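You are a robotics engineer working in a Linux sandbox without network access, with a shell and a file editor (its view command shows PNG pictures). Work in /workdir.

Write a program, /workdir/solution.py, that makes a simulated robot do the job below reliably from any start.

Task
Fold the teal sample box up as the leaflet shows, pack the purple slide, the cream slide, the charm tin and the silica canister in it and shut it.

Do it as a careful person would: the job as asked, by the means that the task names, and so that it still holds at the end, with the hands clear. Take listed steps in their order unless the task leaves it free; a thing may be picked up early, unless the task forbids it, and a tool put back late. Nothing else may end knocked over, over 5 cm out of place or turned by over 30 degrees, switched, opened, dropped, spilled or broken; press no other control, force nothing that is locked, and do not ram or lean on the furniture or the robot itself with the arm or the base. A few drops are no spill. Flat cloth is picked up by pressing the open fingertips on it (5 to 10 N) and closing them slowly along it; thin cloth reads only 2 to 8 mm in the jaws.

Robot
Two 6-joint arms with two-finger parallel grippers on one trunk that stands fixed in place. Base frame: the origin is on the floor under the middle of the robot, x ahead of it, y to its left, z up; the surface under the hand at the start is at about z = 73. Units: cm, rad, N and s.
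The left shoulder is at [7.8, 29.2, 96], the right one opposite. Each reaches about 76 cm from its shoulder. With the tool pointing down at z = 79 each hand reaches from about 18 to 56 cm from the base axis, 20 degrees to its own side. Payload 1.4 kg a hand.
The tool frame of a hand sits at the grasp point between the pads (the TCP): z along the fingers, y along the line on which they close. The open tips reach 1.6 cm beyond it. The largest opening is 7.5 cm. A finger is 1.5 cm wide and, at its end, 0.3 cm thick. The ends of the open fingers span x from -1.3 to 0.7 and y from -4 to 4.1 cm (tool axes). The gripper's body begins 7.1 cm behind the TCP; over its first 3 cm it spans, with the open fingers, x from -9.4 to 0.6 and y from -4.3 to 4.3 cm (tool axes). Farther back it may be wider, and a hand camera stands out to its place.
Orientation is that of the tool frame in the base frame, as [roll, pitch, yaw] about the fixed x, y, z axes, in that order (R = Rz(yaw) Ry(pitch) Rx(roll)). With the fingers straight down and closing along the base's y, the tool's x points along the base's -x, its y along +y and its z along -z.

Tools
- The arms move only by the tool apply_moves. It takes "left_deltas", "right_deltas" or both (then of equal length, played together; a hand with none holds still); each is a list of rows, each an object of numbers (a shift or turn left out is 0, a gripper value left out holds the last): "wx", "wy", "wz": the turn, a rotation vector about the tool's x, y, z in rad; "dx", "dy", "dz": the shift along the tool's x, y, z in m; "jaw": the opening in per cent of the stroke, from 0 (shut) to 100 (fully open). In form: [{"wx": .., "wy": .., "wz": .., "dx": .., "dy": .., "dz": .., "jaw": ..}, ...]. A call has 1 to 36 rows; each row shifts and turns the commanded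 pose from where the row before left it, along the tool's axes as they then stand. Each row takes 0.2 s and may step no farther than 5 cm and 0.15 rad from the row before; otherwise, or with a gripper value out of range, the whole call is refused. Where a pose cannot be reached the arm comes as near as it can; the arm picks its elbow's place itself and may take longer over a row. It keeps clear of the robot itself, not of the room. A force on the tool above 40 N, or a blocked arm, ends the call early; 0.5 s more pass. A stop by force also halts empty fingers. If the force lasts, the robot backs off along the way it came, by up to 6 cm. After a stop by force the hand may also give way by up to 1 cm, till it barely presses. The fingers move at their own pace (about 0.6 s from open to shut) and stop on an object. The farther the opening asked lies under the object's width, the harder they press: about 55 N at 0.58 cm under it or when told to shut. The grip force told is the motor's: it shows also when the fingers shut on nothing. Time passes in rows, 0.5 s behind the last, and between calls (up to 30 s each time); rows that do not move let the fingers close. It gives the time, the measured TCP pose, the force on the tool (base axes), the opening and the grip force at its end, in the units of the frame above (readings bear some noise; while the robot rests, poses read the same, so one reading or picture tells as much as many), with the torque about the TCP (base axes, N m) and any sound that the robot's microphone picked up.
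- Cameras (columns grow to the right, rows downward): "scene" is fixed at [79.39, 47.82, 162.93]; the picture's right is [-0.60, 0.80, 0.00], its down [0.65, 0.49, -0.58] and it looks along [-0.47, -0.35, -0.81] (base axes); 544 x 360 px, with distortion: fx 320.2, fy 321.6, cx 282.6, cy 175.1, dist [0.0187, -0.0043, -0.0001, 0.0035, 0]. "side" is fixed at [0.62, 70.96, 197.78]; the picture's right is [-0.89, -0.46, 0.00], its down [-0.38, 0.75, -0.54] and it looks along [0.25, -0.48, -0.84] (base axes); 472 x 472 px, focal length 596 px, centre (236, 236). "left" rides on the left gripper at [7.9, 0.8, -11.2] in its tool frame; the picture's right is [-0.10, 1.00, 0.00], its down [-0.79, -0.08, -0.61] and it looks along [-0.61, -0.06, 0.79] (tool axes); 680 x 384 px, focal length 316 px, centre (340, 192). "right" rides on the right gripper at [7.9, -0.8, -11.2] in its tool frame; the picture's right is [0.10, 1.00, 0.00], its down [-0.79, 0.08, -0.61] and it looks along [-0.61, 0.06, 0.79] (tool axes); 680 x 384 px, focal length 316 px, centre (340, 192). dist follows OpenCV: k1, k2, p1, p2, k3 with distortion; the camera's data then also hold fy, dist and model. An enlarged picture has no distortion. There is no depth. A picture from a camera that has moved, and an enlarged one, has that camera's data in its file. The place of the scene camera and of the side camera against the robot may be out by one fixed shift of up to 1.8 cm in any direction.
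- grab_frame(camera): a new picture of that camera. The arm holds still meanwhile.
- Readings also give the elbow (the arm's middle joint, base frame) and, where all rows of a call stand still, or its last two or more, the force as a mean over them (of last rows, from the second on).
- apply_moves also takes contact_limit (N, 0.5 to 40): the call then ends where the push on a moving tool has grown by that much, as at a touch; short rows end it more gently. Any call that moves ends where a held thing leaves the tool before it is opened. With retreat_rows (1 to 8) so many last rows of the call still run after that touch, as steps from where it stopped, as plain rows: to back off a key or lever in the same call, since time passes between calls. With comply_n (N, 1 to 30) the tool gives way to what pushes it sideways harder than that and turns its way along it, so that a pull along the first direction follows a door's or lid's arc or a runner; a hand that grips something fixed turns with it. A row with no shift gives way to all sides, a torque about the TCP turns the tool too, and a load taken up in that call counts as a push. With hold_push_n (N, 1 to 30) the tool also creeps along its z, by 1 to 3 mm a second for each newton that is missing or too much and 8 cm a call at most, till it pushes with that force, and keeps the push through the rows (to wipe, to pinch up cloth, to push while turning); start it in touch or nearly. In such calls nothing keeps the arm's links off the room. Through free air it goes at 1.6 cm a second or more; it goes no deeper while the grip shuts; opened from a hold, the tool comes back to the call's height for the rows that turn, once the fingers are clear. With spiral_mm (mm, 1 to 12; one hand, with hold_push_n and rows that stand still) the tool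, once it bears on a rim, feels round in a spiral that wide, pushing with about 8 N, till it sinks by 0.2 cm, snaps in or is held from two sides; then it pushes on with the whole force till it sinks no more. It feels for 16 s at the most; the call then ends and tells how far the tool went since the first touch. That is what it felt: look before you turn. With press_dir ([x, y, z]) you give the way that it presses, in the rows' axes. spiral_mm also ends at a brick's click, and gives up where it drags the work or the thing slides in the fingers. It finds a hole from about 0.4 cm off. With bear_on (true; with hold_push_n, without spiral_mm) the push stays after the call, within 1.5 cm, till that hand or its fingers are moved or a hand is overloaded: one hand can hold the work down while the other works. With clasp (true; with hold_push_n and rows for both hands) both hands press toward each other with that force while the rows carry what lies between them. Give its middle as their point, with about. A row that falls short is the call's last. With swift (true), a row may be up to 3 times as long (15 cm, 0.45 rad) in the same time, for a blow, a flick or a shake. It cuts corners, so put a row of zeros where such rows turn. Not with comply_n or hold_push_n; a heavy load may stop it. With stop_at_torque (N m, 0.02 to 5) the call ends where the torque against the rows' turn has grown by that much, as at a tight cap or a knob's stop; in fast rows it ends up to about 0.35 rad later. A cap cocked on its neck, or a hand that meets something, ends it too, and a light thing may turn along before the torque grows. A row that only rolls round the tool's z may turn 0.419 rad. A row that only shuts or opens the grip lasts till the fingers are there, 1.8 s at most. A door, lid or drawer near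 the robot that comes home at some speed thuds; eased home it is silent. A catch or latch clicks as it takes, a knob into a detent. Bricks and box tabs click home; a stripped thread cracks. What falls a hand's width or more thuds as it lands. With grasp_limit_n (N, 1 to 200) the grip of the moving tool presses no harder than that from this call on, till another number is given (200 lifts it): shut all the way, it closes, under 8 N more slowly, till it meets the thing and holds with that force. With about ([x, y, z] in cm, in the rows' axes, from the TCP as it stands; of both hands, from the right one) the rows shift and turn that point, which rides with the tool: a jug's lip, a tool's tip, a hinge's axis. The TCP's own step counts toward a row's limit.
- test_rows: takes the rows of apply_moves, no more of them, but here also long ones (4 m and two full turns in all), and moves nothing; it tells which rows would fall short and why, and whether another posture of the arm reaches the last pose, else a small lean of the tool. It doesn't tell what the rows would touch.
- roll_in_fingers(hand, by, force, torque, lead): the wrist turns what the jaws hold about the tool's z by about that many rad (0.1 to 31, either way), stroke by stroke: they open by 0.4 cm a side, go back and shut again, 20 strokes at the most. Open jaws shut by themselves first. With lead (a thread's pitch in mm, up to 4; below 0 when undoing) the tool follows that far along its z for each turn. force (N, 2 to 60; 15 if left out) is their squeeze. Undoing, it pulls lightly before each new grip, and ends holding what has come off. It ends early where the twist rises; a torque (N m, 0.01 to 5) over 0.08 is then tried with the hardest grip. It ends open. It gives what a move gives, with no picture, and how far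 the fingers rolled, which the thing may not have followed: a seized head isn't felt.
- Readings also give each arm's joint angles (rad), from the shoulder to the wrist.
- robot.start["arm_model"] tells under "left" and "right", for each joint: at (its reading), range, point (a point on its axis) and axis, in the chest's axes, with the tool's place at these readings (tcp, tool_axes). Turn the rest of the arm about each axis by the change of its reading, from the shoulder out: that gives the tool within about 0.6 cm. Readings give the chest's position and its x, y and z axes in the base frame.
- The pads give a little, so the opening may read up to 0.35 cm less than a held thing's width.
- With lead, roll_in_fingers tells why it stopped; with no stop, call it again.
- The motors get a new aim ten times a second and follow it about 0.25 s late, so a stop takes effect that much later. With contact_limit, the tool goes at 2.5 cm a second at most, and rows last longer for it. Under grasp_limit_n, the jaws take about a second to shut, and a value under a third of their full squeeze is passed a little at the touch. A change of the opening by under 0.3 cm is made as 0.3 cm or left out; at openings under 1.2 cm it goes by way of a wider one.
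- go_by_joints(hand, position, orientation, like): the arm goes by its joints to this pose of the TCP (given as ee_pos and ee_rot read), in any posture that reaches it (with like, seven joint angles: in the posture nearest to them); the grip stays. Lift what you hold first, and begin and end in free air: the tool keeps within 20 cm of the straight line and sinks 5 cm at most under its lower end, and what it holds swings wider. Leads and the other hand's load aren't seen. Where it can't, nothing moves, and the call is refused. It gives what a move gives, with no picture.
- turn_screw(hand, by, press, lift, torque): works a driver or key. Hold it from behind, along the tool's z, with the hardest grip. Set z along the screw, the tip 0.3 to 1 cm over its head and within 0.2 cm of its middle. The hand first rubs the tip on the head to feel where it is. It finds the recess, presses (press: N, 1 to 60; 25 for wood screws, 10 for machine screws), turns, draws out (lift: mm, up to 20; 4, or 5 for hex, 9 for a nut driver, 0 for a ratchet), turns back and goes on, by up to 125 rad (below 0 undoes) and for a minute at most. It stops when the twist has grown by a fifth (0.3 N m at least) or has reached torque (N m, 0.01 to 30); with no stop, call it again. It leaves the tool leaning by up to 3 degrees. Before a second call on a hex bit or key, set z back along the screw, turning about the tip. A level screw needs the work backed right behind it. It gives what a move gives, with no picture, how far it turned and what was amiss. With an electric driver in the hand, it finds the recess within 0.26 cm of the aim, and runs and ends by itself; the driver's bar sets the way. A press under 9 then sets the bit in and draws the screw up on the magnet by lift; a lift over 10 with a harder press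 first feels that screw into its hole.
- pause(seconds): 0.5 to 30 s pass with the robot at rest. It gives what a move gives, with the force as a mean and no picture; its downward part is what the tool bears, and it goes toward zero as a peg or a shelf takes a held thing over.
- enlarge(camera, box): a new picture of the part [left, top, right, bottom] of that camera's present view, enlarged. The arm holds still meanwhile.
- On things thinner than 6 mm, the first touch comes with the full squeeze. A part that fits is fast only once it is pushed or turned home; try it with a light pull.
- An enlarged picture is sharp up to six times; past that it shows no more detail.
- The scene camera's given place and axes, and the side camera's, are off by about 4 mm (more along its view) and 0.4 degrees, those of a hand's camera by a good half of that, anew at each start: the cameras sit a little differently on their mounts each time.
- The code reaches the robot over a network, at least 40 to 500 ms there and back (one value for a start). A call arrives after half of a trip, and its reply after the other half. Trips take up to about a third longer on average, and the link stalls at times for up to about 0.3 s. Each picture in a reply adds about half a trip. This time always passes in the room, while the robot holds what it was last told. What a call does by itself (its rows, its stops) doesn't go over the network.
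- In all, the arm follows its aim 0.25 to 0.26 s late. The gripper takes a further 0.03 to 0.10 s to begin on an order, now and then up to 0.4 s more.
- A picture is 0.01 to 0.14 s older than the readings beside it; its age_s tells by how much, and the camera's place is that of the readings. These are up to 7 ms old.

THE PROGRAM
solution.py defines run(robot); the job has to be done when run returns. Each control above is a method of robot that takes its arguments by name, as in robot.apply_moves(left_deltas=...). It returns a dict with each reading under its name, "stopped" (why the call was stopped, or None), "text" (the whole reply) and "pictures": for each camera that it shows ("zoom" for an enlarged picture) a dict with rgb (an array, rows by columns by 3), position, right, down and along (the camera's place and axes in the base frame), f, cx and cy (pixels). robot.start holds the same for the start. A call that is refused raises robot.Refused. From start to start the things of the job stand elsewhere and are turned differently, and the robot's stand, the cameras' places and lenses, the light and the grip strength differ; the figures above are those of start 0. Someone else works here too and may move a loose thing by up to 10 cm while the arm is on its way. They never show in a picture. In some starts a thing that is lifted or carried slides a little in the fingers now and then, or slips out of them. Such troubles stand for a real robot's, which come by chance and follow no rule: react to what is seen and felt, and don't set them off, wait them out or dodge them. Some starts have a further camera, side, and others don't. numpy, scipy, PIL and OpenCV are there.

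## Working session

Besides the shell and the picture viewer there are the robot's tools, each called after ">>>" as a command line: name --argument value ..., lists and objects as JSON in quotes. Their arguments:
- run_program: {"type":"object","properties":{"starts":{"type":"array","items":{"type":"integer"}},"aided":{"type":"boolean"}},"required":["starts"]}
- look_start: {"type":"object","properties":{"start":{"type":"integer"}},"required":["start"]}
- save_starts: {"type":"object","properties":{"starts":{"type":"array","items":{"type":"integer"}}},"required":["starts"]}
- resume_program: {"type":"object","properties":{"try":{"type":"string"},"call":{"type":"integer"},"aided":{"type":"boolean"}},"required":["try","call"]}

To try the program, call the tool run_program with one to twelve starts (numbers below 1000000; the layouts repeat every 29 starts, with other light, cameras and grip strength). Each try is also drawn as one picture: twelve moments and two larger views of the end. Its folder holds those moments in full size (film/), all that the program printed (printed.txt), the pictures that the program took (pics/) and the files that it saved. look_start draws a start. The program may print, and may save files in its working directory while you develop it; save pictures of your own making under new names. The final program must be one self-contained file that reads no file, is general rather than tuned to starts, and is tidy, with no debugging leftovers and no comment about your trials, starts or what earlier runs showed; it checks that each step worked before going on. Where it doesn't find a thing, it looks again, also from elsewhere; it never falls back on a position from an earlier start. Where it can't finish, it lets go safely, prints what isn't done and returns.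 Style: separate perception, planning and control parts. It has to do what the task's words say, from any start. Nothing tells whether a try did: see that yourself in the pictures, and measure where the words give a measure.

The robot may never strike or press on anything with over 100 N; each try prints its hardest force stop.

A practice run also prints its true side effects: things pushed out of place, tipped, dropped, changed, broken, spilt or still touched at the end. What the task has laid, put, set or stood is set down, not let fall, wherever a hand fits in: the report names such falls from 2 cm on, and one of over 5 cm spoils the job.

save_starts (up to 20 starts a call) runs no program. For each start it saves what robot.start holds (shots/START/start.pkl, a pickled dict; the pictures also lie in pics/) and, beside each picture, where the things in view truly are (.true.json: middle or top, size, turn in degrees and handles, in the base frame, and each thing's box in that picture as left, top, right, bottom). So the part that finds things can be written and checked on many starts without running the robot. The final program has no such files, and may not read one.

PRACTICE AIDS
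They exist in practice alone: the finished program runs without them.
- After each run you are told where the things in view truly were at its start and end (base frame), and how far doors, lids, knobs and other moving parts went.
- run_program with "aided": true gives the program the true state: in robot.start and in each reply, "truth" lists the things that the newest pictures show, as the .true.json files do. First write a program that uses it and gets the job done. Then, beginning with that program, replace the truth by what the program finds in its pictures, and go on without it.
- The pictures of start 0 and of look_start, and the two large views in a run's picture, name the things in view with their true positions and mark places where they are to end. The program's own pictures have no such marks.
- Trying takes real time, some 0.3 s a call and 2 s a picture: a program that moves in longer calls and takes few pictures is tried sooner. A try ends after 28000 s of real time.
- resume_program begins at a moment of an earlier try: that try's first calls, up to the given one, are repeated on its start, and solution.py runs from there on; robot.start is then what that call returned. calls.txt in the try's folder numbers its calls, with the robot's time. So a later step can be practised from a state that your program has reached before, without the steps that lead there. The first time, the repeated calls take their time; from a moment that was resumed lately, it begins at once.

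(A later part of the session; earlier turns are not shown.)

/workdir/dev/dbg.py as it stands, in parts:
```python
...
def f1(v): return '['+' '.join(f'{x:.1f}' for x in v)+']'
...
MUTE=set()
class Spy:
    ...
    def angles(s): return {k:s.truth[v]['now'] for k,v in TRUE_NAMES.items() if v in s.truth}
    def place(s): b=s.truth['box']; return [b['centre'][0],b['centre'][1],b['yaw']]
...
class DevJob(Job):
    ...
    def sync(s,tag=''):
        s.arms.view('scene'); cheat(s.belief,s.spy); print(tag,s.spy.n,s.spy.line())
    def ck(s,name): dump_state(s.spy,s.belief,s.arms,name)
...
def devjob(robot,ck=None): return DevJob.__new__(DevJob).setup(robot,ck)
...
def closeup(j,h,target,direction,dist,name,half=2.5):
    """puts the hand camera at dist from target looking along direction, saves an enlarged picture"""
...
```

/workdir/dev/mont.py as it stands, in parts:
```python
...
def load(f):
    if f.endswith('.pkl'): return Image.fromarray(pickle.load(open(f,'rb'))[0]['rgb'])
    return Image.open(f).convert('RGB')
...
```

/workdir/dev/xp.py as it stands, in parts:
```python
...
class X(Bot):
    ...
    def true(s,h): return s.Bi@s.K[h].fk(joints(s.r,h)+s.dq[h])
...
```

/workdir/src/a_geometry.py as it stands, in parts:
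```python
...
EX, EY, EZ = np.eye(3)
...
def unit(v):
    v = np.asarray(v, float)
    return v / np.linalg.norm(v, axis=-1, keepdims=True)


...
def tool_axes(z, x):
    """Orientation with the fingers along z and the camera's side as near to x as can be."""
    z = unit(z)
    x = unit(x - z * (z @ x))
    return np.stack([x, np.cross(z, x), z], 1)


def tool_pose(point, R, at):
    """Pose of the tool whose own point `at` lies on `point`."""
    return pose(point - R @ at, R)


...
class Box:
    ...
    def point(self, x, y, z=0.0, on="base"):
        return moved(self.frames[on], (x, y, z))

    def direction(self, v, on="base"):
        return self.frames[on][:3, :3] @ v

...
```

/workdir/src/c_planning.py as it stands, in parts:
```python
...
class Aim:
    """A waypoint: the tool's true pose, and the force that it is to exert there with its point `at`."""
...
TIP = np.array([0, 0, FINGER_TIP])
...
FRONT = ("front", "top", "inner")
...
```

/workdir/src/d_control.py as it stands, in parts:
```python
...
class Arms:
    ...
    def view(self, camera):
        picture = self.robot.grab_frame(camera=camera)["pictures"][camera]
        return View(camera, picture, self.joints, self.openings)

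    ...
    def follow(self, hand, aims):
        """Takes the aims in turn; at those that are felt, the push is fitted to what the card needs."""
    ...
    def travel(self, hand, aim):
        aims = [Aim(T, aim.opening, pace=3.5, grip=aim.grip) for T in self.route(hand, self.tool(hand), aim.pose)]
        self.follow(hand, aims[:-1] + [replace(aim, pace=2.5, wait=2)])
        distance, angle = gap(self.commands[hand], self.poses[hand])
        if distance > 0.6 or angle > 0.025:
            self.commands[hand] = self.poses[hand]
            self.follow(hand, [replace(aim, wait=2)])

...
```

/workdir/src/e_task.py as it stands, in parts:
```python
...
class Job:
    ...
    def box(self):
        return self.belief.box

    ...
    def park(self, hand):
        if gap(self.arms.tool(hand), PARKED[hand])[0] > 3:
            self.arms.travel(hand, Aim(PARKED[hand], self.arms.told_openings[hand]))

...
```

View /workdir/runs/080_start4/film.png

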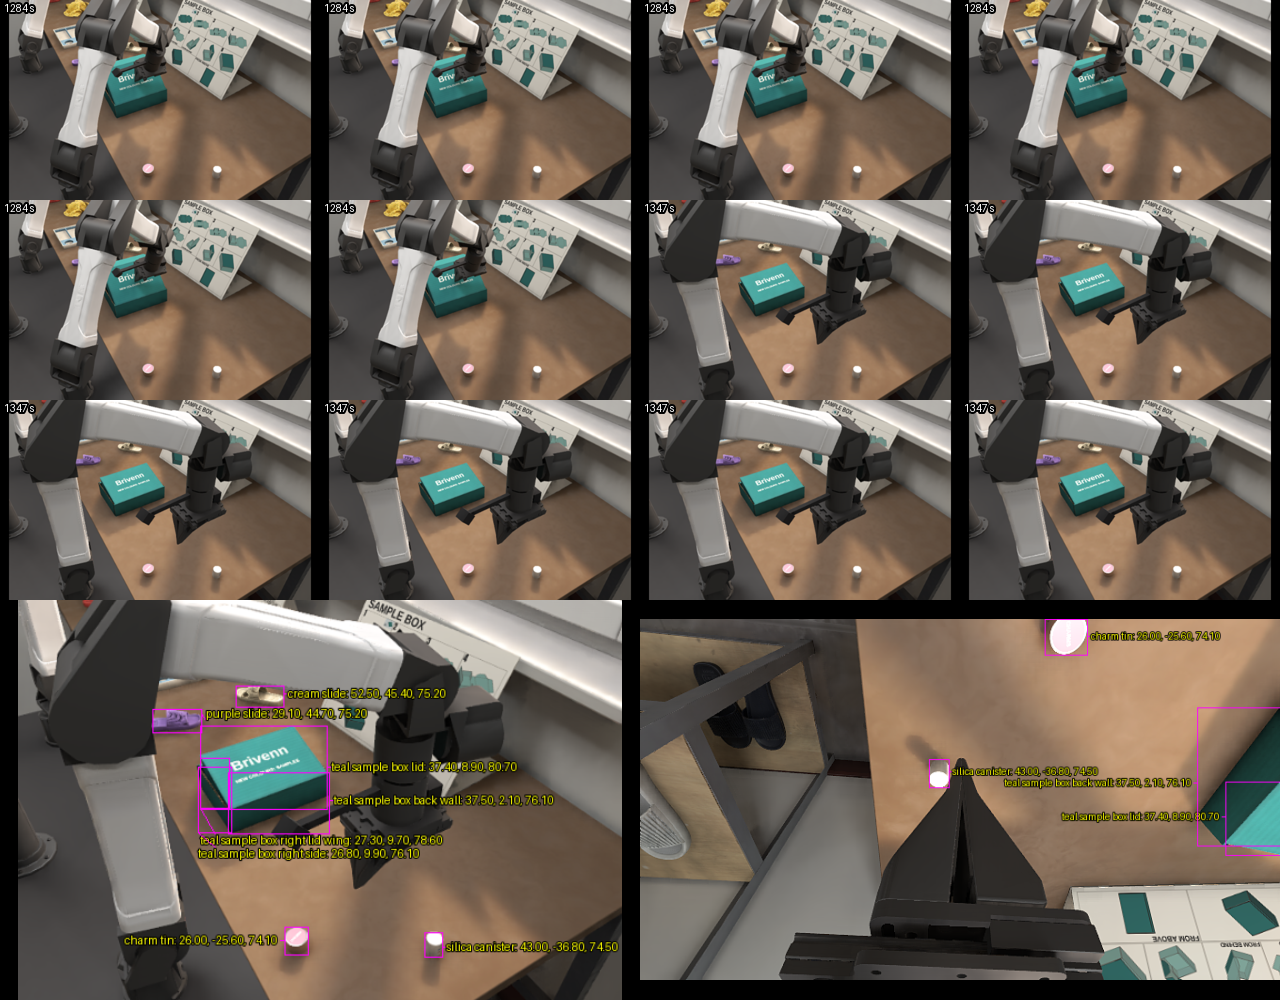

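```bash
cd /workdir && sed -n 28,236p src/c_planning.py
```

```text
    hand: str
    aims: list
    touches: tuple = ()
    merit: float = 0.0
    joints: np.ndarray = None


def commanded_joints(belief, hand, aims):
    """The joint commands that bring the soft, miscalibrated arm to the aims, their least margin,
    and by what factor the hardest push is more than the arm can give."""
    arm = belief.arms[hand]
    joints, margin = arm.solve(np.array([aim.pose for aim in aims]))
    torques = arm.torques(joints, [aim.at for aim in aims], [aim.push for aim in aims])
    strain = np.maximum(1, (abs(torques) * MOTOR_GIVE / MOST_LAG).max(1, keepdims=True))
    torques /= strain
    joints = joints - belief.joint_errors(hand, joints - belief[hand, "offset"]) + torques * (MOTOR_GIVE + LINK_GIVE)
    if margin.min() < 0 or abs(np.diff(joints, axis=0)).max(initial=0) > 1.6:
        return joints, -1, strain.max()
    return joints, arm.solve(arm.tool(joints))[1].min(), strain.max()


def finger_distance(points, opening):
    """Lower bound of the distance from points in the tool's frame to the wedge-shaped fingers."""
    x, y, back = points[:, 0], abs(points[:, 1]) - opening / 2, FINGER_TIP - points[:, 2]
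    return np.max([-y, (y - 0.3 - 0.32 * back) * 0.95, x - 0.7, (-1.3 - 0.93 * back - x) * 0.73, -back, back - 9], 0)


def body_distance(points):
    def to_block(centre, half):
        return np.linalg.norm(np.maximum(abs(points - centre) - half, 0), axis=1)

    return np.minimum(to_block((-4.4, 0, -13.1), (5, 4.5, 6)), to_block((5, 0, -13), (5.5, 2.4, 2.6)))


BODY_CORNERS = np.array([*itertools.product((0.6, -9.4), (-4.5, 4.5), (-7.1, -19)),
                         *itertools.product((10.5,), (-2.4, 2.4), (-10.4, -15.6))])


def hand_points(aim):
    """Points on the surface of the hand at an aim."""
    fingers = [(x, side * (aim.opening / 2 + y), FINGER_TIP - back) for side in (1, -1) for back in np.arange(9)
               for x in np.linspace(0.7, -1.3 - 0.93 * back, 2 + back // 2) for y in (0, 0.3 + 0.32 * back)]
    body = itertools.product(np.linspace(0.6, -9.4, 4), np.linspace(-4.5, 4.5, 4), np.linspace(-7.1, -19, 5))
    camera = itertools.product((3, 6, 8.5, 10.5), (-2.4, 0, 2.4), (-10.4, -13, -15.6))
    return moved(aim.pose, [*fingers, *body, *camera])


def hand_room(stroke, points):
    """Least room between a hand along its stroke and some points."""
    local = [(moved(inverse(aim.pose), points), aim.opening) for aim in stroke.aims]
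    return min(min(finger_distance(p, opening).min(), body_distance(p).min()) for p, opening in local)


def clearance(stroke, obstacles):
    """Least room (cm) between the hand and all that it is not to touch."""
    room = 9.0
    for aim in stroke.aims:
        to_tool = inverse(aim.pose)
        others = moved(to_tool, np.vstack([aim.box.cloud(without=stroke.touches), obstacles]))
        everything = np.vstack([others, moved(to_tool, aim.box.cloud())])
        room = min(room, finger_distance(others, aim.opening).min() + 0.8, body_distance(everything).min() - 0.3,
                   moved(aim.pose, BODY_CORNERS)[:, 2].min() - TABLE - 0.5, 9 * (moved(aim.pose, TIP)[2] - TABLE + 0.3))
    return room


LINK_RADII = np.repeat([6.4, 6.4, 3.5], 5)


def link_points(arm, joints):
    """Points along the forearm, the wrist and the hand."""
    _, points, axes = arm.chain(joints)
    ends = np.concatenate([points[:, 2:5], points[:, 4:5] + 14 * axes[:, 5:]], 1)
    shares = np.linspace(0, 1, 5)[:, None]
    return (ends[:, :3, None] + np.diff(ends, axis=1)[:, :, None] * shares).reshape(len(joints), -1, 3)


def trunk_room(arm, joints):
    points = link_points(arm, joints)
    return (np.hypot(np.maximum(points[..., 0] - 18, 0), np.maximum(points[..., 2] - 87, 0)) - LINK_RADII * 0.8).min()


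def arm_room(belief, first, second):
    a, b = (link_points(belief.arms[stroke.hand], stroke.joints).reshape(-1, len(LINK_RADII), 1, 3)
            for stroke in (first, second))
    distances = np.linalg.norm(a[:, None] - b.swapaxes(1, 2), axis=-1)
    return (distances - LINK_RADII - LINK_RADII[:, None]).min()


def comfort(room, enough):
    """Zero where there is room enough, falling to -1 where there is none."""
    return -max(0.0, 1 - room / enough) ** 2


def ranked(belief, strokes, obstacles, keep=40):
    """The strokes that can be made, best first."""
    reachable = []
    for stroke in strokes:
        stroke.joints, margin, strain = commanded_joints(belief, stroke.hand, stroke.aims)
        if margin > 0.03:
            stroke.merit -= 4 * (strain - 1)
            stroke.merit += comfort(margin, 0.2) + comfort(trunk_room(belief.arms[stroke.hand], stroke.joints), 3)
            reachable.append(stroke)
    clear = []
    for stroke in sorted(reachable, key=lambda stroke: -stroke.merit):
        room = clearance(stroke, obstacles)
        if room > 0:
            stroke.merit += comfort(room, 1.5)
            clear.append(stroke)
        if len(clear) == keep:
            break
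    return sorted(clear, key=lambda stroke: -stroke.merit)


# ======================================================================================================
# Planning: the ways to fold
# ======================================================================================================

FOLDING_MOMENT = 0.55  # N cm for each cm of a crease's length


def panel_width(name):
    """How far the free edge lies from the crease, across the panel's middle."""
    panel = PANELS[name]
    reaches = (panel.outline - panel.hinge) @ np.array([-panel.axis[1], panel.axis[0]])
    return reaches[0 if name == "inner" else reaches.argmax()]


def lowest_corner(R):
    """The tool's x of that corner of a fingertip which hangs lowest."""
    return 0.3 if R[2, 0] < 0 else -1.2


def leaning(up, out, axis, lean, flip):
    """Fingers down, closing across the crease, and leaning along it."""
    return rotation(out, lean) @ tool_axes(-up, flip * axis)


def lifting_strokes(box, name, places):
    """Raises a flat panel a little: one finger presses beside the crease, the other grips the free edge.

    The first pinch has only the card's thickness to hold on to; the second gets under the raised edge.
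    """
    point, axis, out, up = box.fold_axes(name)
    span = panel_width(name) + 1.0
    wide = span + 0.6
    for hand, along, lean, flip, swing in itertools.product(HANDS, places, (-28, -15, 0, 15, 28), (1, -1), (32, 28)):
        R = leaning(up, out, axis, lean, flip)
        outer = np.sign(R[:, 1] @ out)
        foot = point + along * axis - 1.0 * out + CARD / 2 * up

        def aim(width, angle, opening, height=0.0, press=0, share=0.0, **more):
            tip = np.array([lowest_corner(R), -outer * width / 2, FINGER_TIP])
            return Aim(tool_pose(foot + height * up, rotation(axis, angle) @ R, tip), opening,
                       box.folded({name: max(angle, 0)}), -press * up, tip + outer * share * width * EY, **more)

        def pinch(press, grip, angle, wait):
            held = dict(press=press, grip=grip)
            return [aim(wide, -2, wide, height=0.3, pace=1.5), aim(wide, -2, wide, press=press / 2, share=0.5),
                    aim(wide, -2, wide, press=press, share=0.3, wait=1, pace=1.5),
                    aim(span, -2, 0, share=0.3, wait=7, **held), aim(span, 5, 0, **held),
                    aim(span, angle / 2, 0, **held), aim(span, angle, 0, wait=wait, **held),
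                    aim(wide - 0.5, angle, wide, press=press / 3, wait=1, pace=2.5),
                    aim(wide, angle - 4, wide, height=1, pace=2), aim(wide, 10, wide, height=1.5, pace=2.5)]

        aims = [aim(wide, 0, wide, height=4), *pinch(25, 12, 20, 3), *pinch(17, 8, swing, 3),
                aim(wide, 5, wide, height=5, pace=2.5)]
        yield Stroke(hand, aims, touched_with(name), merit=(swing - 32) / 20 - abs(lean) / 200)


def touched_with(name):
    return (*creases_under(name), "base", *children(name))


def children(name):
    return [child for child in CREASES if name in creases_under(child)[1:]]


def rest_angle(folded_to):
    """Where a crease springs back to from this angle."""
    return 0.56 * folded_to


def crease_moment(name, angle, rest):
    """What it takes (N cm) to bend a crease to this angle from where it rests."""
    panel = PANELS[name]
    springy = max(15, 0.75 * rest)
    return FOLDING_MOMENT * np.ptp(panel.outline @ panel.axis) * np.clip((angle - rest) / springy, 0, 1)


def sweeping_strokes(box, name, places, end, outermost=None, depth=1.6, tilts=(20, 10, 0)):
    """Folds a raised panel over with the pad of the trailing finger, and eases it back.

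    Where more panels follow, the pad slides under the outermost one like a ramp, so that they do not buckle.
    """
    point, axis, out, up = box.fold_axes(name)
    outermost = outermost or name
    edge = box.crease(outermost)[0] + panel_width(outermost) * np.cross(box.direction(EZ, outermost), axis) - point
    width, first = math.hypot(edge @ out, edge @ up), math.degrees(math.atan2(edge @ up, edge @ out))
    for hand, along, tilt, lean, flip in itertools.product(HANDS, places, tilts, (-30, -15, 0, 15, 30), (1, -1)):
        R = rotation(axis, -tilt) @ leaning(up, out, axis, lean, flip)
        tip = np.array([lowest_corner(R), np.sign(R[:, 1] @ out) * FULL_OPENING / 2, FINGER_TIP])
        down = -up * cos(tilt) - out * sin(tilt)

        def aim(angle, rest, aside=np.zeros(3), **more):
            radial, normal = out * cos(angle) + up * sin(angle), up * cos(angle) - out * sin(angle)
            if angle < 90 - tilt:
                offset, lever = (width - 0.2) * radial + min(depth, (width * sin(angle) - 0.1) / cos(tilt)) * down, width
            else:
                offset, lever = (width - depth) * radial - CARD / 2 * normal, width - depth
```

```bash
cd /workdir && cat src/b_perception.py; cat dev/mont.py; tail -30 runs/080_start4/log.txt | cut -c1-220
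```

```text
# ======================================================================================================
# Perception: pictures
# ======================================================================================================

def sampled(image, pixels):
    u, v = np.moveaxis(pixels.astype(np.float32), -1, 0)
    return cv2.remap(image, u, v, cv2.INTER_LINEAR, borderMode=cv2.BORDER_REPLICATE)


class View:
    """A picture freed of distortion, its camera (axes: right, down, along) and the arms' readings."""

    def __init__(self, camera, picture, joints, openings):
        self.camera, self.joints, self.openings = camera, dict(joints), dict(openings)
        self.rgb, self.focal = picture["rgb"], picture["f"]
        self.centre = np.array([picture["cx"], picture["cy"]]) - 0.5
        if "dist" in picture:
            lens, ideal = (np.array([[self.focal, 0, self.centre[0]], [0, fy, self.centre[1]], [0, 0, 1]])
                           for fy in (picture["fy"], self.focal))
            self.rgb = cv2.undistort(self.rgb, lens, np.array(picture["dist"], float), None, ideal)
        axes = Rotation.from_matrix(np.stack([picture[key] for key in ("right", "down", "along")], 1))
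        self.told = self.pose = pose(picture["position"], axes.as_matrix())
        self.size = np.array(self.rgb.shape[1::-1])
        red, green, blue = np.moveaxis(cv2.GaussianBlur(self.rgb.astype(np.float32), (0, 0), 0.7), -1, 0)
        self.teal = np.minimum(green, 1.15 * blue) - red
        self.hidden = self.blank_mask()

    def blank_mask(self):
        return np.zeros(self.rgb.shape[:2], np.uint8)

    def local(self, points):
        return moved(inverse(self.pose), points)

    def pixels(self, points):
        local = self.local(points)
        return local[..., :2] / np.maximum(local[..., 2:], 0.5) * self.focal + self.centre

    def shows(self, points, border=4):
        pixels = self.pixels(points)
        return (self.local(points)[..., 2] > 3) & ((pixels > border) & (pixels < self.size - 1 - border)).all(-1)

    def on_level(self, pixels, z):
        """Where the rays through these pixels meet a level plane."""
        slopes = (np.asarray(pixels, float) - self.centre) / self.focal
        rays = slopes @ self.pose[:3, :2].T + self.pose[:3, 2]
        return self.pose[:3, 3] + rays * (z - self.pose[2, 3]) / rays[..., 2:]

    def paint(self, mask, corners, value=1):
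        """Fills a polygon in space, as far as it lies before the camera."""
        local, kept = self.local(corners), []
        for a, b in zip(local, np.roll(local, -1, 0)):
            if a[2] >= 1:
                kept.append(a)
            if (a[2] >= 1) != (b[2] >= 1):
                kept.append(a + (b - a) * (1 - a[2]) / (b[2] - a[2]))
        if len(kept) > 2:
            kept = np.array(kept)
            pixels = kept[:, :2] / kept[:, 2:] * self.focal + self.centre
            cv2.fillPoly(mask, [np.round(pixels * 8).astype(np.int32)], value, cv2.LINE_8, 3)

    def hide(self, points):
        """Marks the hull of these points as hiding what lies behind."""
        points = points[self.local(points)[:, 2] > 0.7]
        if len(points) > 2:
            cv2.fillConvexPoly(self.hidden, cv2.convexHull(self.pixels(points).astype(np.int32)), 1)


def finger_corners(opening, side):
    return np.array([(x, side * (opening / 2 + y), z) for x, y, z in (
        (0.4, -0.1, 1.7), (-1.3, -0.1, 1.7), (0.4, 0.4, 1.7), (-1.3, 0.4, 1.7), (0.6, -0.1, -7),
        (0.6, 2.7, -6), (0.6, 2.7, -8), (-9, 2.7, -7), (-9, -0.1, -7))])


PALM_CORNERS = np.array(list(itertools.product((0.8, -9.4), (-5.5, 5.5), (-6.6, -10))), float)
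BALL = unit([p for p in itertools.product((-1, 0, 1), repeat=3) if any(p)])


def hide_arms(view, belief):
    view.hidden[:] = 0
    for hand, arm in belief.arms.items():
        tool, joints, _ = arm.chain(belief.actual(hand, view.joints[hand]))
        for side in (1, -1):
            view.hide(moved(tool, finger_corners(view.openings[hand], side)))
        view.hide(moved(tool, PALM_CORNERS))
        if hand != view.camera:
            links = [*joints[1:5], moved(tool, (-4.4, 0, -10)), moved(tool, (8.5, 0, -12.5))]
            for a, b, radius in zip(links, links[1:], (6, 6, 5.5, 5.5, 4)):
                view.hide(np.vstack([a + radius * BALL, b + radius * BALL]))
    view.hidden = cv2.dilate(view.hidden, np.ones((7, 7), np.uint8))


# ======================================================================================================
# Perception: the edges of the box
# ======================================================================================================

def rim_samples():
    rims = [edge_samples(panel.outline, 0.5) for panel in PANELS.values()]
    owners = np.concatenate([np.full(len(points), i) for i, (points, _) in enumerate(rims)])
    return *map(np.vstack, zip(*rims)), owners


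RIM_POINTS, RIM_DIRECTIONS, RIM_OWNERS = rim_samples()
MOVED_BY = np.array([[crease in creases_under(name) for crease in CREASES] for name in PANELS])


@dataclass
class Edges:
    """Points of the box's outline in a picture, with their panels and their outward normals (pixels)."""
    points: np.ndarray
    owners: np.ndarray
    normals: np.ndarray


def outline(view, box):
    mask = view.blank_mask()
    points, along, outward = np.zeros((3, len(RIM_POINTS), 3))
    for i, (name, panel) in enumerate(PANELS.items()):
        frame, own = box.frames[name], RIM_OWNERS == i
        face = CARD if moved(inverse(frame), view.pose[:3, 3])[2] > CARD / 2 else 0
        view.paint(mask, moved(frame, lifted(panel.outline, face)))
        points[own] = moved(frame, lifted(RIM_POINTS[own], face))
        along[own] = RIM_DIRECTIONS[own] @ frame[:3, :2].T
        outward[own] = np.cross(along[own], frame[:3, 2])
    pixels = view.pixels(points)
    normals = unit((view.pixels(points + 0.05 * along) - pixels)[:, ::-1] * (1, -1) + 1e-9)
    normals *= np.sign(((view.pixels(points + 0.05 * outward) - pixels) * normals).sum(1))[:, None]
    across = sampled(mask, pixels[:, None] + normals[:, None] * np.array([-2.5, 2, 3.5, 5])[:, None])
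    kept = view.shows(points) & (across[:, 0] > 0) & ~across[:, 1:].any(1)
    kept &= sampled(view.hidden, pixels[None])[0] == 0
    return Edges(points[kept], RIM_OWNERS[kept], normals[kept])


def edge_offsets(view, edges, reach):
    """How far out (pixels) the step from teal to something else lies at each point, and if there is one."""
    steps = np.arange(-reach - 3, reach + 3.01, 0.5)
    pixels = view.pixels(edges.points)[:, None] + edges.normals[:, None] * steps[:, None]
    teal, hidden = sampled(view.teal, pixels), sampled(view.hidden, pixels) > 0
    inner, outer, steps = teal[:, :-8], teal[:, 8:], steps[4:-4]
    drop = np.where((inner > 12) & (outer < 0.5 * inner) & ~hidden[:, 8:], teal[:, 2:-6] - teal[:, 6:-2], 0)
    best = np.argmax(drop * (1 - 0.5 * abs(steps) / reach), 1).clip(1, len(steps) - 2)
    a, b, c = (drop[np.arange(len(best)), best + k] for k in (-1, 0, 1))
    return steps[best] + 0.5 * np.clip(0.5 * (a - c) / np.minimum(a - 2 * b + c, -1e-6), -1, 1), b > 8


# ======================================================================================================
# Perception: one Kalman filter for the errors of arms and cameras and for the state of the box
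# ======================================================================================================

PLAY = np.radians([0.12, 0.15, 0.15, 0.3, 0.3, 0.3])
PLAY_RANGE = 0.8


class Belief:
    """Holds each joint's fixed offset and its changing play, the cameras' mounts, and the box."""

    def __init__(self, start):
        self.arms = {hand: Kinematics(start, hand) for hand in HANDS}
        spreads = {"place": (50, 50, 90), "creases": [0.3] * len(CREASES)}
        for hand in HANDS:
            spreads[hand, "offset"] = np.radians([1.2, 1.5, 1.7, 2.2, 2, 2])
            spreads[hand, "play"] = PLAY
            spreads[hand, "mount"] = [0.2] * 3 + [0.005] * 3
        for camera in ("scene", "side"):
            spreads[camera, "mount"] = [1.0] * 3 + [0.008] * 3
        ends = np.cumsum([len(spread) for spread in spreads.values()])
        self.slots = {key: slice(end - len(spreads[key]), end) for key, end in zip(spreads, ends)}
        self.mean = np.zeros(ends[-1])
        self.cov = np.diag(np.concatenate(list(spreads.values())) ** 2)
        self.last_joints = {hand: np.zeros(6) for hand in HANDS}

    def __getitem__(self, key):
        return self.mean[self.slots[key]]

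    @property
    def box(self):
        return Box(flat_pose(*self["place"]), dict(zip(CREASES, self["creases"])))

    def nearness(self, hand, joints):
        """How much of the play that was seen last still holds at these joints."""
        distance = np.linalg.norm(joints - self.last_joints[hand], axis=-1, keepdims=True)
        return np.exp(-(distance / PLAY_RANGE) ** 2)

    def joint_errors(self, hand, joints):
        return self[hand, "offset"] + self[hand, "play"] * self.nearness(hand, joints) + self.arms[hand].sag(joints)

    def actual(self, hand, joints):
        return joints + self.joint_errors(hand, joints)

    def forget(self, index, spread, value=None):
        """Sets entries anew, with no tie to what was known."""
        index = np.atleast_1d(np.arange(len(self.mean))[index])
        self.cov[index] = self.cov[:, index] = 0
        self.cov[index, index] = np.square(spread)
        if value is not None:
            self.mean[index] = value

    def expect(self, angles, spread):
        for name, angle in angles.items():
            self.forget(self.slots["creases"].start + CREASES.index(name), spread, angle)

    def loosen(self, key, spread):
        slot = self.slots[key]
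        self.cov[slot, slot] += np.diag(np.square(spread))

    def carry_play(self, hand, joints):
        slot, kept = self.slots[hand, "play"], self.nearness(hand, joints)[0]
        self.mean[slot] *= kept
        self.cov[slot] *= kept
        self.cov[:, slot] *= kept
        self.loosen((hand, "play"), PLAY * math.sqrt(1.05 - kept ** 2))
        self.last_joints[hand] = joints

    def locate(self, view):
        """Sets the view's camera pose; returns how it shifts and turns with each entry of the state."""
        name, slopes = view.camera, np.zeros((6, len(self.mean)))
        mount = self[name, "mount"]
        view.pose = view.told @ pose(mount[:3], turned(mount[3:]))
        if name in HANDS:
            arm, joints = self.arms[name], self.actual(name, view.joints[name])
            view.pose = arm.tool(joints) @ inverse(arm.tool(view.joints[name])) @ view.pose
            for part in ("offset", "play"):
                slopes[:, self.slots[name, part]] = arm.jacobian(joints, view.pose[:3, 3])
        slopes[:, self.slots[name, "mount"]] = np.kron(np.eye(2), view.pose[:3, :3])
        return slopes

    def edge_slopes(self, view, box, edges, camera_slopes):
        """How each edge point moves along its normal with each entry of the state."""
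        local, points = view.local(edges.points), edges.points
        depthwise = -(edges.normals * local[:, :2]).sum(1) / local[:, 2]
        gradient = (np.c_[edges.normals, depthwise] * view.focal / local[:, 2:]) @ view.pose[:3, :3].T
        slopes = -np.c_[gradient, np.cross(points - view.pose[:3, 3], gradient)] @ camera_slopes

        def turning(point, axis):
            return np.radians(np.cross(points - point, gradient) @ axis)

        slopes[:, self.slots["place"]] = np.c_[gradient[:, :2], turning(box.place[:3, 3], EZ)]
        folds = np.stack([turning(*box.crease(name)) for name in CREASES], 1)
        slopes[:, self.slots["creases"]] = folds * MOVED_BY[edges.owners]
        return slopes

    def fit(self, views, guess, reaches):
        """Iterated update from a first guess; returns mean, covariance and the share of edges that fit."""
        prior, root = self.mean, np.linalg.cholesky(self.cov + 1e-12 * np.eye(len(self.mean)))
        whitened = np.linalg.solve(root, guess - prior)
        information, share = np.eye(len(prior)), 0.0
        for reach in reaches:
            self.mean = prior + root @ whitened
            box, slopes, offsets, total = self.box, [], [], 0
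            for view in views:
                camera_slopes = self.locate(view)
                edges = outline(view, box)
                if len(edges.points):
                    offset, found = edge_offsets(view, edges, reach)
                    slopes.append(self.edge_slopes(view, box, edges, camera_slopes)[found] @ root)
                    offsets.append(offset[found])
                    total += len(offset)
            if not total:
                break
            slopes, offsets, step = np.vstack(slopes), np.concatenate(offsets), 0 * whitened
            for scale in max(0.5, reach / 5) * np.array([2, 2, 1, 1, 1, 1]):
                weights = 1 / (12 * (scale ** 2 + (offsets - slopes @ step) ** 2))
                information = slopes.T @ (slopes * weights[:, None]) + np.eye(len(prior))
                step = np.linalg.solve(information, slopes.T @ (weights * offsets) - whitened)
            whitened = whitened + step
            share = (abs(offsets - slopes @ step) < 1.2).sum() / total
        self.mean = prior
        return prior + root @ whitened, root @ np.linalg.solve(information, root.T), share

    def update(self, view):
        if view.camera in HANDS:
            self.carry_play(view.camera, view.joints[view.camera])
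        self.locate(view)
        hide_arms(view, self)
        mean, cov, share = self.fit([view], self.mean, (30, 20, 12, 8, 5, 3, 3))
        if share > 0.6:
            self.mean, self.cov = mean, cov
        self.locate(view)
        return share
import sys,pickle,glob
from PIL import Image,ImageDraw
def load(f):
    if f.endswith('.pkl'): return Image.fromarray(pickle.load(open(f,'rb'))[0]['rgb'])
    return Image.open(f).convert('RGB')
cols=int(sys.argv[1]); w=int(sys.argv[2]); fs=sys.argv[3:]
ims=[load(f) for f in fs]; ims=[m.resize((w,int(m.height*w/m.width)),Image.LANCZOS) for m in ims]
rows=[ims[i:i+cols] for i in range(0,len(ims),cols)]
W=Image.new('RGB',(w*cols,sum(max(m.height for m in r) for r in rows))); y=0;k=0
for r in rows:
    for i,m in enumerate(r):
        W.paste(m,(i*w,y)); ImageDraw.Draw(W).text((i*w+3,y+3),fs[k].split('/')[-1][:-4],fill=(255,255,0)); k+=1
    y+=max(m.height for m in r)
W.save('/workdir/tmp/a.png')
      l gap 1.1 3d F[-4.4 2.8 0.7] w4.99 | r gap 0.7 2d F[-0.9 -3.2 0.0] w0.0
578 apply_moves ['left_deltas', 'right_deltas'] None [] [37.8 8.1 177.0] back=90 lid=61 flap=78 w+=92 w-=93
      l gap 1.5 4d F[1.4 2.3 2.2] w4.99 | r gap 1.3 3d F[-0.7 -2.1 -0.8] w0.0
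580 apply_moves ['left_deltas', 'right_deltas'] None [] [37.8 8.1 177.0] back=90 lid=62 flap=86 w+=92 w-=93
      l gap 1.9 5d F[-0.7 3.9 3.4] w4.99 | r gap 1.5 3d F[-3.1 -4.4 2.2] w0.0
582 apply_moves ['left_deltas', 'right_deltas'] None [] [37.8 8.1 177.0] back=90 lid=63 flap=91 w+=92 w-=93
      l gap 2.2 5d F[2.3 3.3 1.8] w5.01 | r gap 1.6 3d F[3.7 -2.0 0.6] w0.0
584 apply_moves ['left_deltas', 'right_deltas'] None [] [37.8 8.1 177.0] back=90 lid=69 flap=95 w+=92 w-=93
      l gap 2.0 5d F[2.5 2.3 3.6] w5.01 | r gap 1.7 4d F[-0.1 -4.8 1.7] w0.0
586 apply_moves ['left_deltas', 'right_deltas'] None [] [37.4 8.2 179.0] back=89 lid=73 flap=101 w+=92 w-=93
      l gap 1.5 4d F[0.2 4.6 2.5] w4.99 | r gap 1.8 4d F[0.3 -3.3 0.6] w0.0
588 apply_moves ['left_deltas', 'right_deltas'] None [] [37.3 9.5 -179.0] back=86 lid=75 flap=95 w+=92 w-=93
      l gap 0.8 2d F[-0.1 -0.8 1.1] w6.51 | r gap 0.2 1d F[-1.3 -0.6 0.4] w0.0
590 apply_moves ['left_deltas', 'right_deltas'] None [] [37.4 10.0 -179.0] t1 back=87 lid=80 flap=95 w+=92 w-=93
      l gap 1.7 2d F[-1.6 -1.4 5.5] w6.48 | r gap 0.2 1d F[-0.4 0.1 0.3] w0.0
592 apply_moves ['left_deltas', 'right_deltas'] None [] [37.4 10.0 -179.0] back=87 lid=80 flap=95 w+=92 w-=93
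      l gap 3.6 4d F[-1.3 2.0 15.3] w6.46 | r gap 0.2 1d F[-0.7 -0.7 0.5] w0.0
594 apply_moves ['left_deltas', 'right_deltas'] None [] [37.4 10.0 -179.0] back=87 lid=80 flap=95 w+=92 w-=93
      l gap 4.7 6d F[1.4 4.3 23.8] w6.42 | r gap 0.2 1d F[-0.5 -1.4 0.6] w0.0
596 apply_moves ['left_deltas', 'right_deltas'] None [] [37.4 10.0 -179.0] back=87 lid=80 flap=95 w+=92 w-=93
      l gap 2.8 4d F[-3.7 3.6 12.4] w6.46 | r gap 0.2 1d F[-0.5 0.3 0.4] w0.0
598 apply_moves ['left_deltas', 'right_deltas'] None [] [37.4 10.0 -179.0] back=87 lid=80 flap=95 w+=92 w-=93
      l gap 1.8 4d F[-2.4 0.9 3.8] w6.48 | r gap 0.3 1d F[4.8 4.2 -2.0] w0.0
600 apply_moves ['left_deltas', 'right_deltas'] None [] [37.4 10.0 -179.0] back=87 lid=80 flap=95 w+=92 w-=93
      l gap 0.3 1d F[-2.5 -0.7 -0.8] w6.5 | r gap 0.4 1d F[1.3 0.5 -1.2] w0.0
602 apply_moves ['left_deltas'] None [] [37.4 10.0 -179.0] back=87 lid=80 flap=95 w+=92 w-=93
      l gap 0.2 1d F[1.2 0.0 0.2] w6.5 | r gap 0.4 1d F[0.9 0.5 -0.4] w0.0
603 apply_moves ['right_deltas'] None [] [37.4 10.0 -179.0] back=87 lid=80 flap=95 w+=92 w-=93
      l gap 0.2 1d F[0.9 -0.1 0.2] w6.5 | r gap 0.4 0d F[2.7 0.1 0.3] w0.0
604 pause ['seconds'] None [] [37.4 10.0 -179.0] back=87 lid=80 flap=95 w+=92 w-=93
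```

```bash
cd /workdir && cat > dev/y1.py <<'E'
MUTE|={*FRONT,'side+','side-','front ear+','front ear-','back ear+','back ear-'}
NM=['back','lid','flap']
def show(j,i,a=None):
    j.arms.view('side'); t=j.spy.angles(); print(i,*([round(a.box.angles[n]) for n in NM] if a else []),'|',*[round(t[n],1) for n in NM],f1(j.spy.place()),end=' ;; ')
def run(robot):
    j=devjob(robot,'/workdir/runs/080_start4/ck_shut.pkl'); box=j.box
    R=tool_axes(-EZ,-EX)
    def aim(z,press=0,**m): return Aim(tool_pose(box.point(0,-3,z),R,TIP),0,box,-press*EZ,TIP,**m)
    j.arms.travel('left',aim(13))
    for a in (aim(9),aim(7.5,3,pace=.5,wait=1),aim(6.3,4,pace=.5,wait=1),aim(6.2,10,pace=.5,wait=3),aim(6.6,0,pace=.5,wait=1),aim(9,pace=.5)):
        j.arms.follow('left',[a]); show(j,a.push[2])
    j.park('left'); j.spy.pause(seconds=25); j.sync(); j.ck('shut')
    closeup(j,'left',box.point(-5,-7,6),box.direction(unit((.4,1,-.5))),18,'front',half=6)
E
./mk.sh dev/y1.py; cat mk.sh
```

```text
#!/bin/bash
cd /workdir; cat src/[a-z]_*.py ${1:+dev/dbg.py} "$@" > solution.py; python3 -m py_compile solution.py
```

>>> resume_program --try "080_start4" --call 605 --aided true

```text
start 4: the program ran to its end; ended at 1396 s after 20 calls; force stops 0; side effects: none; picture: runs/081_start4/film.png
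truly, at the start (base frame, cm): teal sample box middle [41.2, 5.8, 73.1], turned -179.0 degrees; purple slide middle [29.1, 44.7, 75.2], turned -108.0 degrees; teal sample box inside top [41.2, 5.6, 73.3], turned -179.0 degrees; cream slide middle [52.5, 45.4, 75.2], turned 34.0 degrees; charm tin middle [26.9, -25.5, 74.1], turned 13.0 degrees; silica canister middle [43.0, -36.8, 74.5], turned 57.0 degrees; teal sample box inner wall middle [41.0, 22.9, 73.1], turned to -0.0 degrees (shut 90.0, open 0.0); teal sample box right front ear middle [27.5, 15.8, 73.1], turned to -0.0 degrees (shut 90.0, open 0.0); teal sample box wall top middle [41.0, 19.7, 73.1], turned to -0.0 degrees (shut 90.0, open 0.0); teal sample box front wall middle [41.1, 16.4, 73.1], turned to -0.0 degrees (shut 90.0, open 0.0); teal sample box right side middle [27.6, 5.6, 73.1], turned to 0.0 degrees (shut 90.0, open 0.0); teal sample box right back ear middle [27.8, -4.7, 73.1], turned to 0.0 degrees (shut 90.0, open 0.0); teal sample box right lid wing middle [29.1, -15.5, 73.1], turned to 0.0 degrees (shut 90.0, open 0.0); teal sample box left front ear middle [54.7, 16.2, 73.1], turned to -0.0 degrees (shut 90.0, open 0.0); teal sample box back wall middle [41.4, -4.8, 73.1], turned to -0.0 degrees (shut 90.0, open 0.0); teal sample box lid middle [41.5, -14.9, 73.1], turned to -0.0 degrees (shut 90.0, open 0.0)
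truly, at the end (base frame, cm): teal sample box middle [37.4, 9.9, 73.1], turned -179.0 degrees; purple slide middle [29.1, 44.7, 75.2], turned -108.0 degrees; cream slide middle [52.5, 45.4, 75.2], turned 34.0 degrees; charm tin middle [26.0, -25.6, 74.1], turned 19.0 degrees; silica canister middle [43.0, -36.8, 74.5], turned 57.0 degrees; teal sample box wall top middle [37.3, 17.2, 79.1], turned to 84.9 degrees (shut 90.0, open 0.0); teal sample box front wall middle [37.3, 17.6, 76.1], turned to 89.6 degrees (shut 90.0, open 0.0); teal sample box inner wall middle [37.3, 16.9, 76.2], turned to 95.5 degrees (shut 90.0, open 0.0); teal sample box lid flap middle [37.3, 16.5, 76.0], turned to 84.3 degrees (shut 90.0, open 0.0); teal sample box left side middle [48.0, 10.0, 76.1], turned to 90.1 degrees (shut 90.0, open 0.0); teal sample box lid middle [37.4, 9.2, 78.8], turned to 94.3 degrees (shut 90.0, open 0.0); teal sample box back wall middle [37.5, 2.1, 76.1], turned to 88.0 degrees (shut 90.0, open 0.0); teal sample box right lid wing middle [27.3, 9.4, 76.5], turned to 92.4 degrees (shut 90.0, open 0.0); teal sample box right side middle [26.7, 9.8, 76.1], turned to 90.1 degrees (shut 90.0, open 0.0); leaflet middle [73.8, 10.9, 86.3], turned -83.0 degrees
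truly, parts that move: teal sample box inner wall turns from 90 (shut) to 0 (open) degrees: -0 at the start, -0 to 95.6 on the way, 95.5 at the end; teal sample box right front ear turns from 90 (shut) to 0 (open) degrees: -0 at the start, -0 to -0 on the way, -0 at the end; teal sample box wall top turns from 90 (shut) to 0 (open) degrees: -0 at the start, -0 to 84.9 on the way, 84.9 at the end; teal sample box front wall turns from 90 (shut) to 0 (open) degrees: -0 at the start, -0 to 90.4 on the way, 89.6 at the end; teal sample box right side turns from 90 (shut) to 0 (open) degrees: 0 at the start, 0 to 90.2 on the way, 90.1 at the end; teal sample box right back ear turns from 90 (shut) to 0 (open) degrees: 0 at the start, 0 to 0 on the way, 0 at the end; teal sample box right lid wing turns from 90 (shut) to 0 (open) degrees: 0 at the start, 0 to 92.5 on the way, 92.4 at the end; teal sample box left front ear turns from 90 (shut) to 0 (open) degrees: -0 at the start, -0 to -0 on the way, -0 at the end
0.0 | 86.8 79.6 94.7 [37.4 10.0 -179.0] ;; -3.0 | 87.5 87.1 91.6 [37.4 9.9 -179.0] ;; -4.0 | 88.0 94.2 85.4 [37.4 9.9 -179.0] ;; -10.0 | 88.0 94.3 84.3 [37.4 9.9 -179.0] ;; 0.0 | 88.0 94.3 84.3 [37.4 9.9 -179.0] ;; 0.0 | 88.0 94.3 84.3 [37.4 9.9 -179.0] ;;  621 [37.4 9.9 -179.0] back=88 lid=94 flap=84 w+=92 w-=93?
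CK shut call 621
```

```bash
cd /workdir
ls runs/081_start4; python3 dev/mont.py 2 640 runs/081_start4/front.png runs/081_start4/pics/*scene.png
```

```text
calls.txt
ck_shut.pkl
film
film.png
front.png
log.txt
pics
printed.txt
solution.py
```

View /workdir/tmp/a.png

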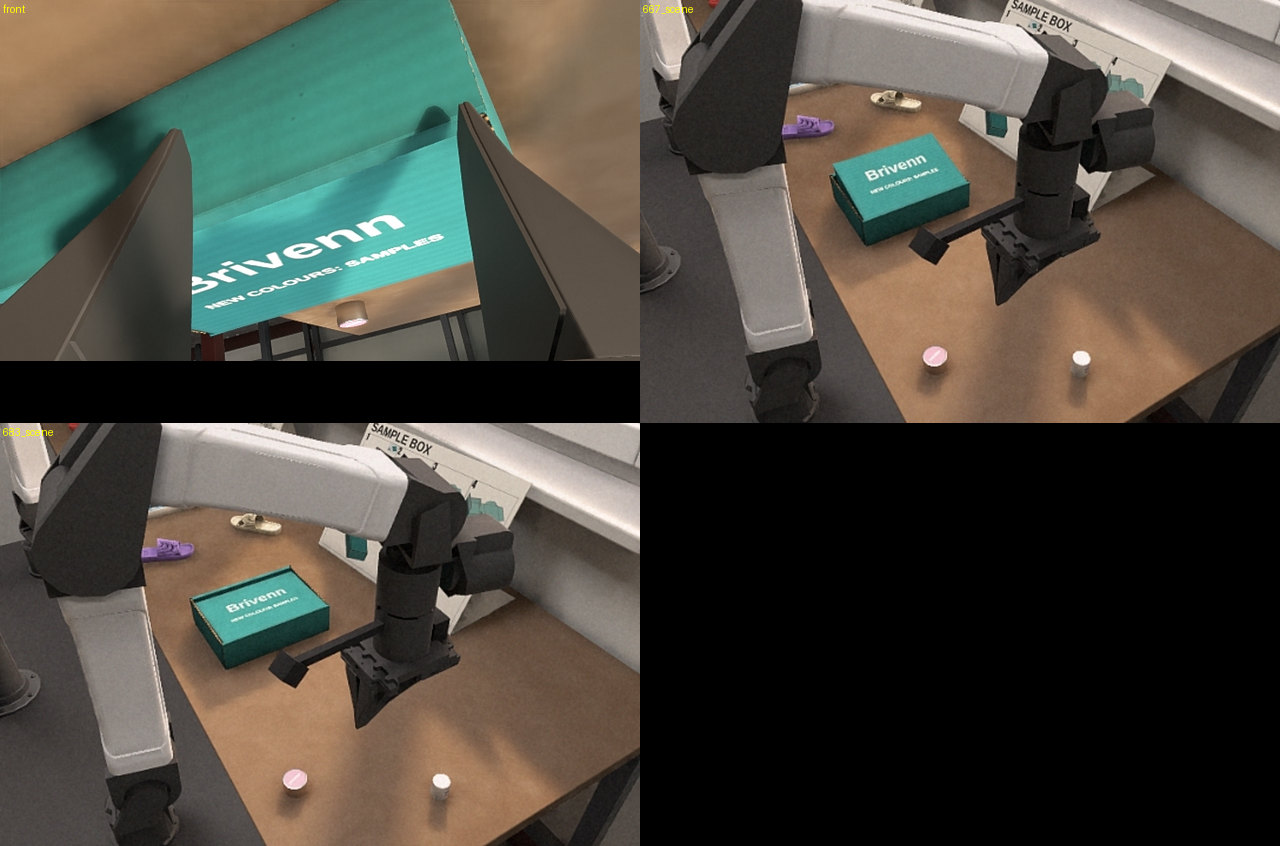

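```bash
cd /workdir && cat tmp/top.py; cat dev/all.py | head -30; python3 - <<'E'
import json,glob
for s in range(29):
    T={}
    for f in glob.glob(f'shots/{s}/pics/*.true.json'):
        d=json.load(open(f))
        for t in (d if isinstance(d,list) else d.get('things',d.get('truth',[]))): T[t['name']]=t
    if s==0: print(T['purple slide'],T['leaflet'],[k for k in T if 'teal sample' not in k])
    def g(n):
        t=T.get(n)
        return '   -  ' if not t else f"{t['centre'][0]:.0f},{t['centre'][1]:.0f}"+(f",{t['yaw']%360:.0f}" if n[-1] in 'xet' else '')
    print(s,*[g(n) for n in ('teal sample box','purple slide','cream slide','charm tin','silica canister','leaflet')],[k for k in T if 'teal sample' not in k and k not in('purple slide','cream slide','charm tin','silica canister','leaflet')],sep=' | ')
E
```

```text
import sys,pickle,glob; sys.path.insert(0,'/workdir')
exec(''.join(open(f).read() for f in sorted(glob.glob('/workdir/src/[a-z]_*.py'))))
ims=[]
for s in map(int,sys.argv[2:]):
    st=pickle.load(open(f'/workdir/shots/{s}/start.pkl','rb'))
    v=View(sys.argv[1],st['pictures'][sys.argv[1]],{},{})
    k=3; X,Y=np.meshgrid(np.arange(100,0,-1/k),np.arange(80,-70,-1/k),indexing='ij')
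    P=np.stack([X,Y,0*X+73],-1); im=sampled(v.rgb,v.pixels(P)); im[~v.shows(P,0)]=0
    for x in range(10,100,10): cv2.line(im,(0,(100-x)*k),(450,(100-x)*k),(255,255,0) if x%50==0 else (90,90,90),1); cv2.putText(im,str(x),(0,(100-x)*k),0,.35,(255,255,0))
    cv2.line(im,(240,0),(240,300),(255,255,0),1); cv2.putText(im,str(s),(400,20),0,.7,(255,0,0),2); ims.append(im)
while len(ims)%3: ims.append(0*ims[0])
cv2.imwrite('/workdir/tmp/a.png',np.vstack([np.hstack(ims[i:i+3]) for i in range(0,len(ims),3)])[...,::-1])
import sys
for _f in('base','kin','model','see'): exec(open(f'/workdir/dev/{_f}.py').read())
np.set_printoptions(precision=2,suppress=True,linewidth=200)
def grid(ims,cols,w=None,out='/workdir/tmp/a.png'):
    w=w or ims[0].shape[1]; ims=[cv2.resize(m,(w,int(m.shape[0]*w/m.shape[1])),interpolation=cv2.INTER_AREA) for m in ims]
    h=max(m.shape[0] for m in ims); W=np.zeros((h*((len(ims)+cols-1)//cols),w*cols,3),np.uint8)
    for i,m in enumerate(ims): W[h*(i//cols):h*(i//cols)+m.shape[0],w*(i%cols):w*(i%cols+1)]=m
    Image.fromarray(W).save(out)Traceback (most recent call last):
  File "<stdin>", line 7, in <module>
KeyError: 'leaflet'
```

```bash
cd /workdir && cat > tmp/lay.py <<'E'
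import json,glob
def truth(s):
    T={}
    for f in glob.glob(f'/workdir/shots/{s}/pics/*.true.json'):
        d=json.load(open(f))
        for t in (d if isinstance(d,list) else d.get('things',d.get('truth',[]))): T[t['name']]=t
    return T
if __name__=='__main__':
  for s in range(29):
    T=truth(s)
    if s==0: print(T['purple slide'])
    def g(n):
        t=T.get(n)
        return '-' if not t else f"{t['centre'][0]:.0f},{t['centre'][1]:.0f}"+(f",{t['yaw']%360:.0f}" if n[-1] in 'xet' else '')
    print(s,*[g(n) for n in ('teal sample box','purple slide','cream slide','charm tin','silica canister')],*[k+' '+g(k) for k in T if 'teal sample' not in k and k not in('purple slide','cream slide','charm tin','silica canister')],sep=' | ')
E
python3 tmp/lay.py; python3 tmp/top.py side 0 1 2 3 5 6 7 8 9 10 11 12
```

```text
{'name': 'purple slide', 'centre': [32.5, 32.4, 75.2], 'size': [5.3, 13.4, 4.4], 'yaw': -51.0, 'tilt': 0, 'foot_top_z': [73.0, 77.4], 'box': [529, 0, 611, 36]}
0 | 37,2,170 | 32,32,309 | 55,38,337 | 29,-47 | 32,-41
1 | 41,5,161 | 39,36,276 | 63,37,307 | 32,-32 | 56,-42
2 | 41,3,144 | 34,33,213 | 54,34,83 | 46,-38 | 41,-39
3 | 34,-11,26 | 32,28,69 | 52,25,314 | 25,-34 | 43,-41
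4 | 41,6,181 | 29,45,252 | 52,45,34 | 27,-26 | 43,-37
5 | 44,-3,166 | 30,23,188 | 51,32,211 | 54,-52 | 42,-45
6 | 47,8,198 | 39,40,136 | 63,40,214 | 48,-36 | 34,-19
7 | 52,8,160 | 67,48,278 | 45,39,104 | 68,-30 | 55,-36
8 | 46,-3,190 | 39,29,152 | 70,30,342 | 34,-37 | 55,-44
9 | 50,12,172 | 38,38,344 | 56,45,353 | 54,-27 | 32,-27
10 | 49,5,149 | 50,50,180 | 69,48,176 | 50,-29 | 57,-26 | gift tray 50,75
11 | 50,10,158 | 47,49,26 | 71,46,228 | 67,-7 | 73,-11
12 | 43,-16,196 | 49,26,306 | 63,20,352 | 53,-53 | 32,-40
13 | 43,0,146 | 30,49,136 | 51,32,277 | 56,-22 | 42,-40
14 | 45,4,216 | 49,43,207 | 61,32,192 | 50,-34 | 44,-32
15 | 43,-6,143 | 40,36,128 | 58,33,350 | 49,-48 | 50,-36
16 | 43,-5,166 | 46,32,298 | 59,22,276 | 50,-43 | 36,-48 | gift tray 50,60 | folded teal t-shirt 56,60,269
17 | 45,16,146 | 45,52,338 | 69,39,110 | 34,-21 | 51,-26
18 | 50,-9,343 | 35,34,193 | 46,30,161 | 58,-43 | 48,-43 | gift tray 45,55 | folded teal t-shirt 51,55,269
19 | 49,12,188 | 40,42,119 | 65,37,326 | 62,-25 | 47,-27
20 | 50,6,153 | 42,38,296 | 63,42,7 | 34,-34 | 46,-41 | gift tray 50,65
21 | 45,-2,185 | 35,26,13 | 51,40,122 | 42,-44 | 39,-39
22 | 32,10,6 | 30,54,112 | 53,50,173 | 45,-24 | 51,-33
23 | 43,-4,168 | 38,28,36 | 57,30,48 | 42,-46 | 68,-43
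24 | 50,-12,162 | 41,22,32 | 75,26,168 | 41,-54 | 33,-47
25 | 35,13,201 | 30,44,254 | 48,43,189 | 33,-34 | 44,-30
26 | 44,-6,160 | 34,39,349 | 60,36,349 | 52,-47 | 58,-25 | gift tray 45,65 | folded teal t-shirt 51,65,269
27 | 46,-3,176 | 39,28,3 | 67,31,253 | 48,-53 | 49,-46
28 | 49,6,162 | 73,24,136 | 74,37,87 | 49,-32 | 62,-36 | gift tray 50,65
```

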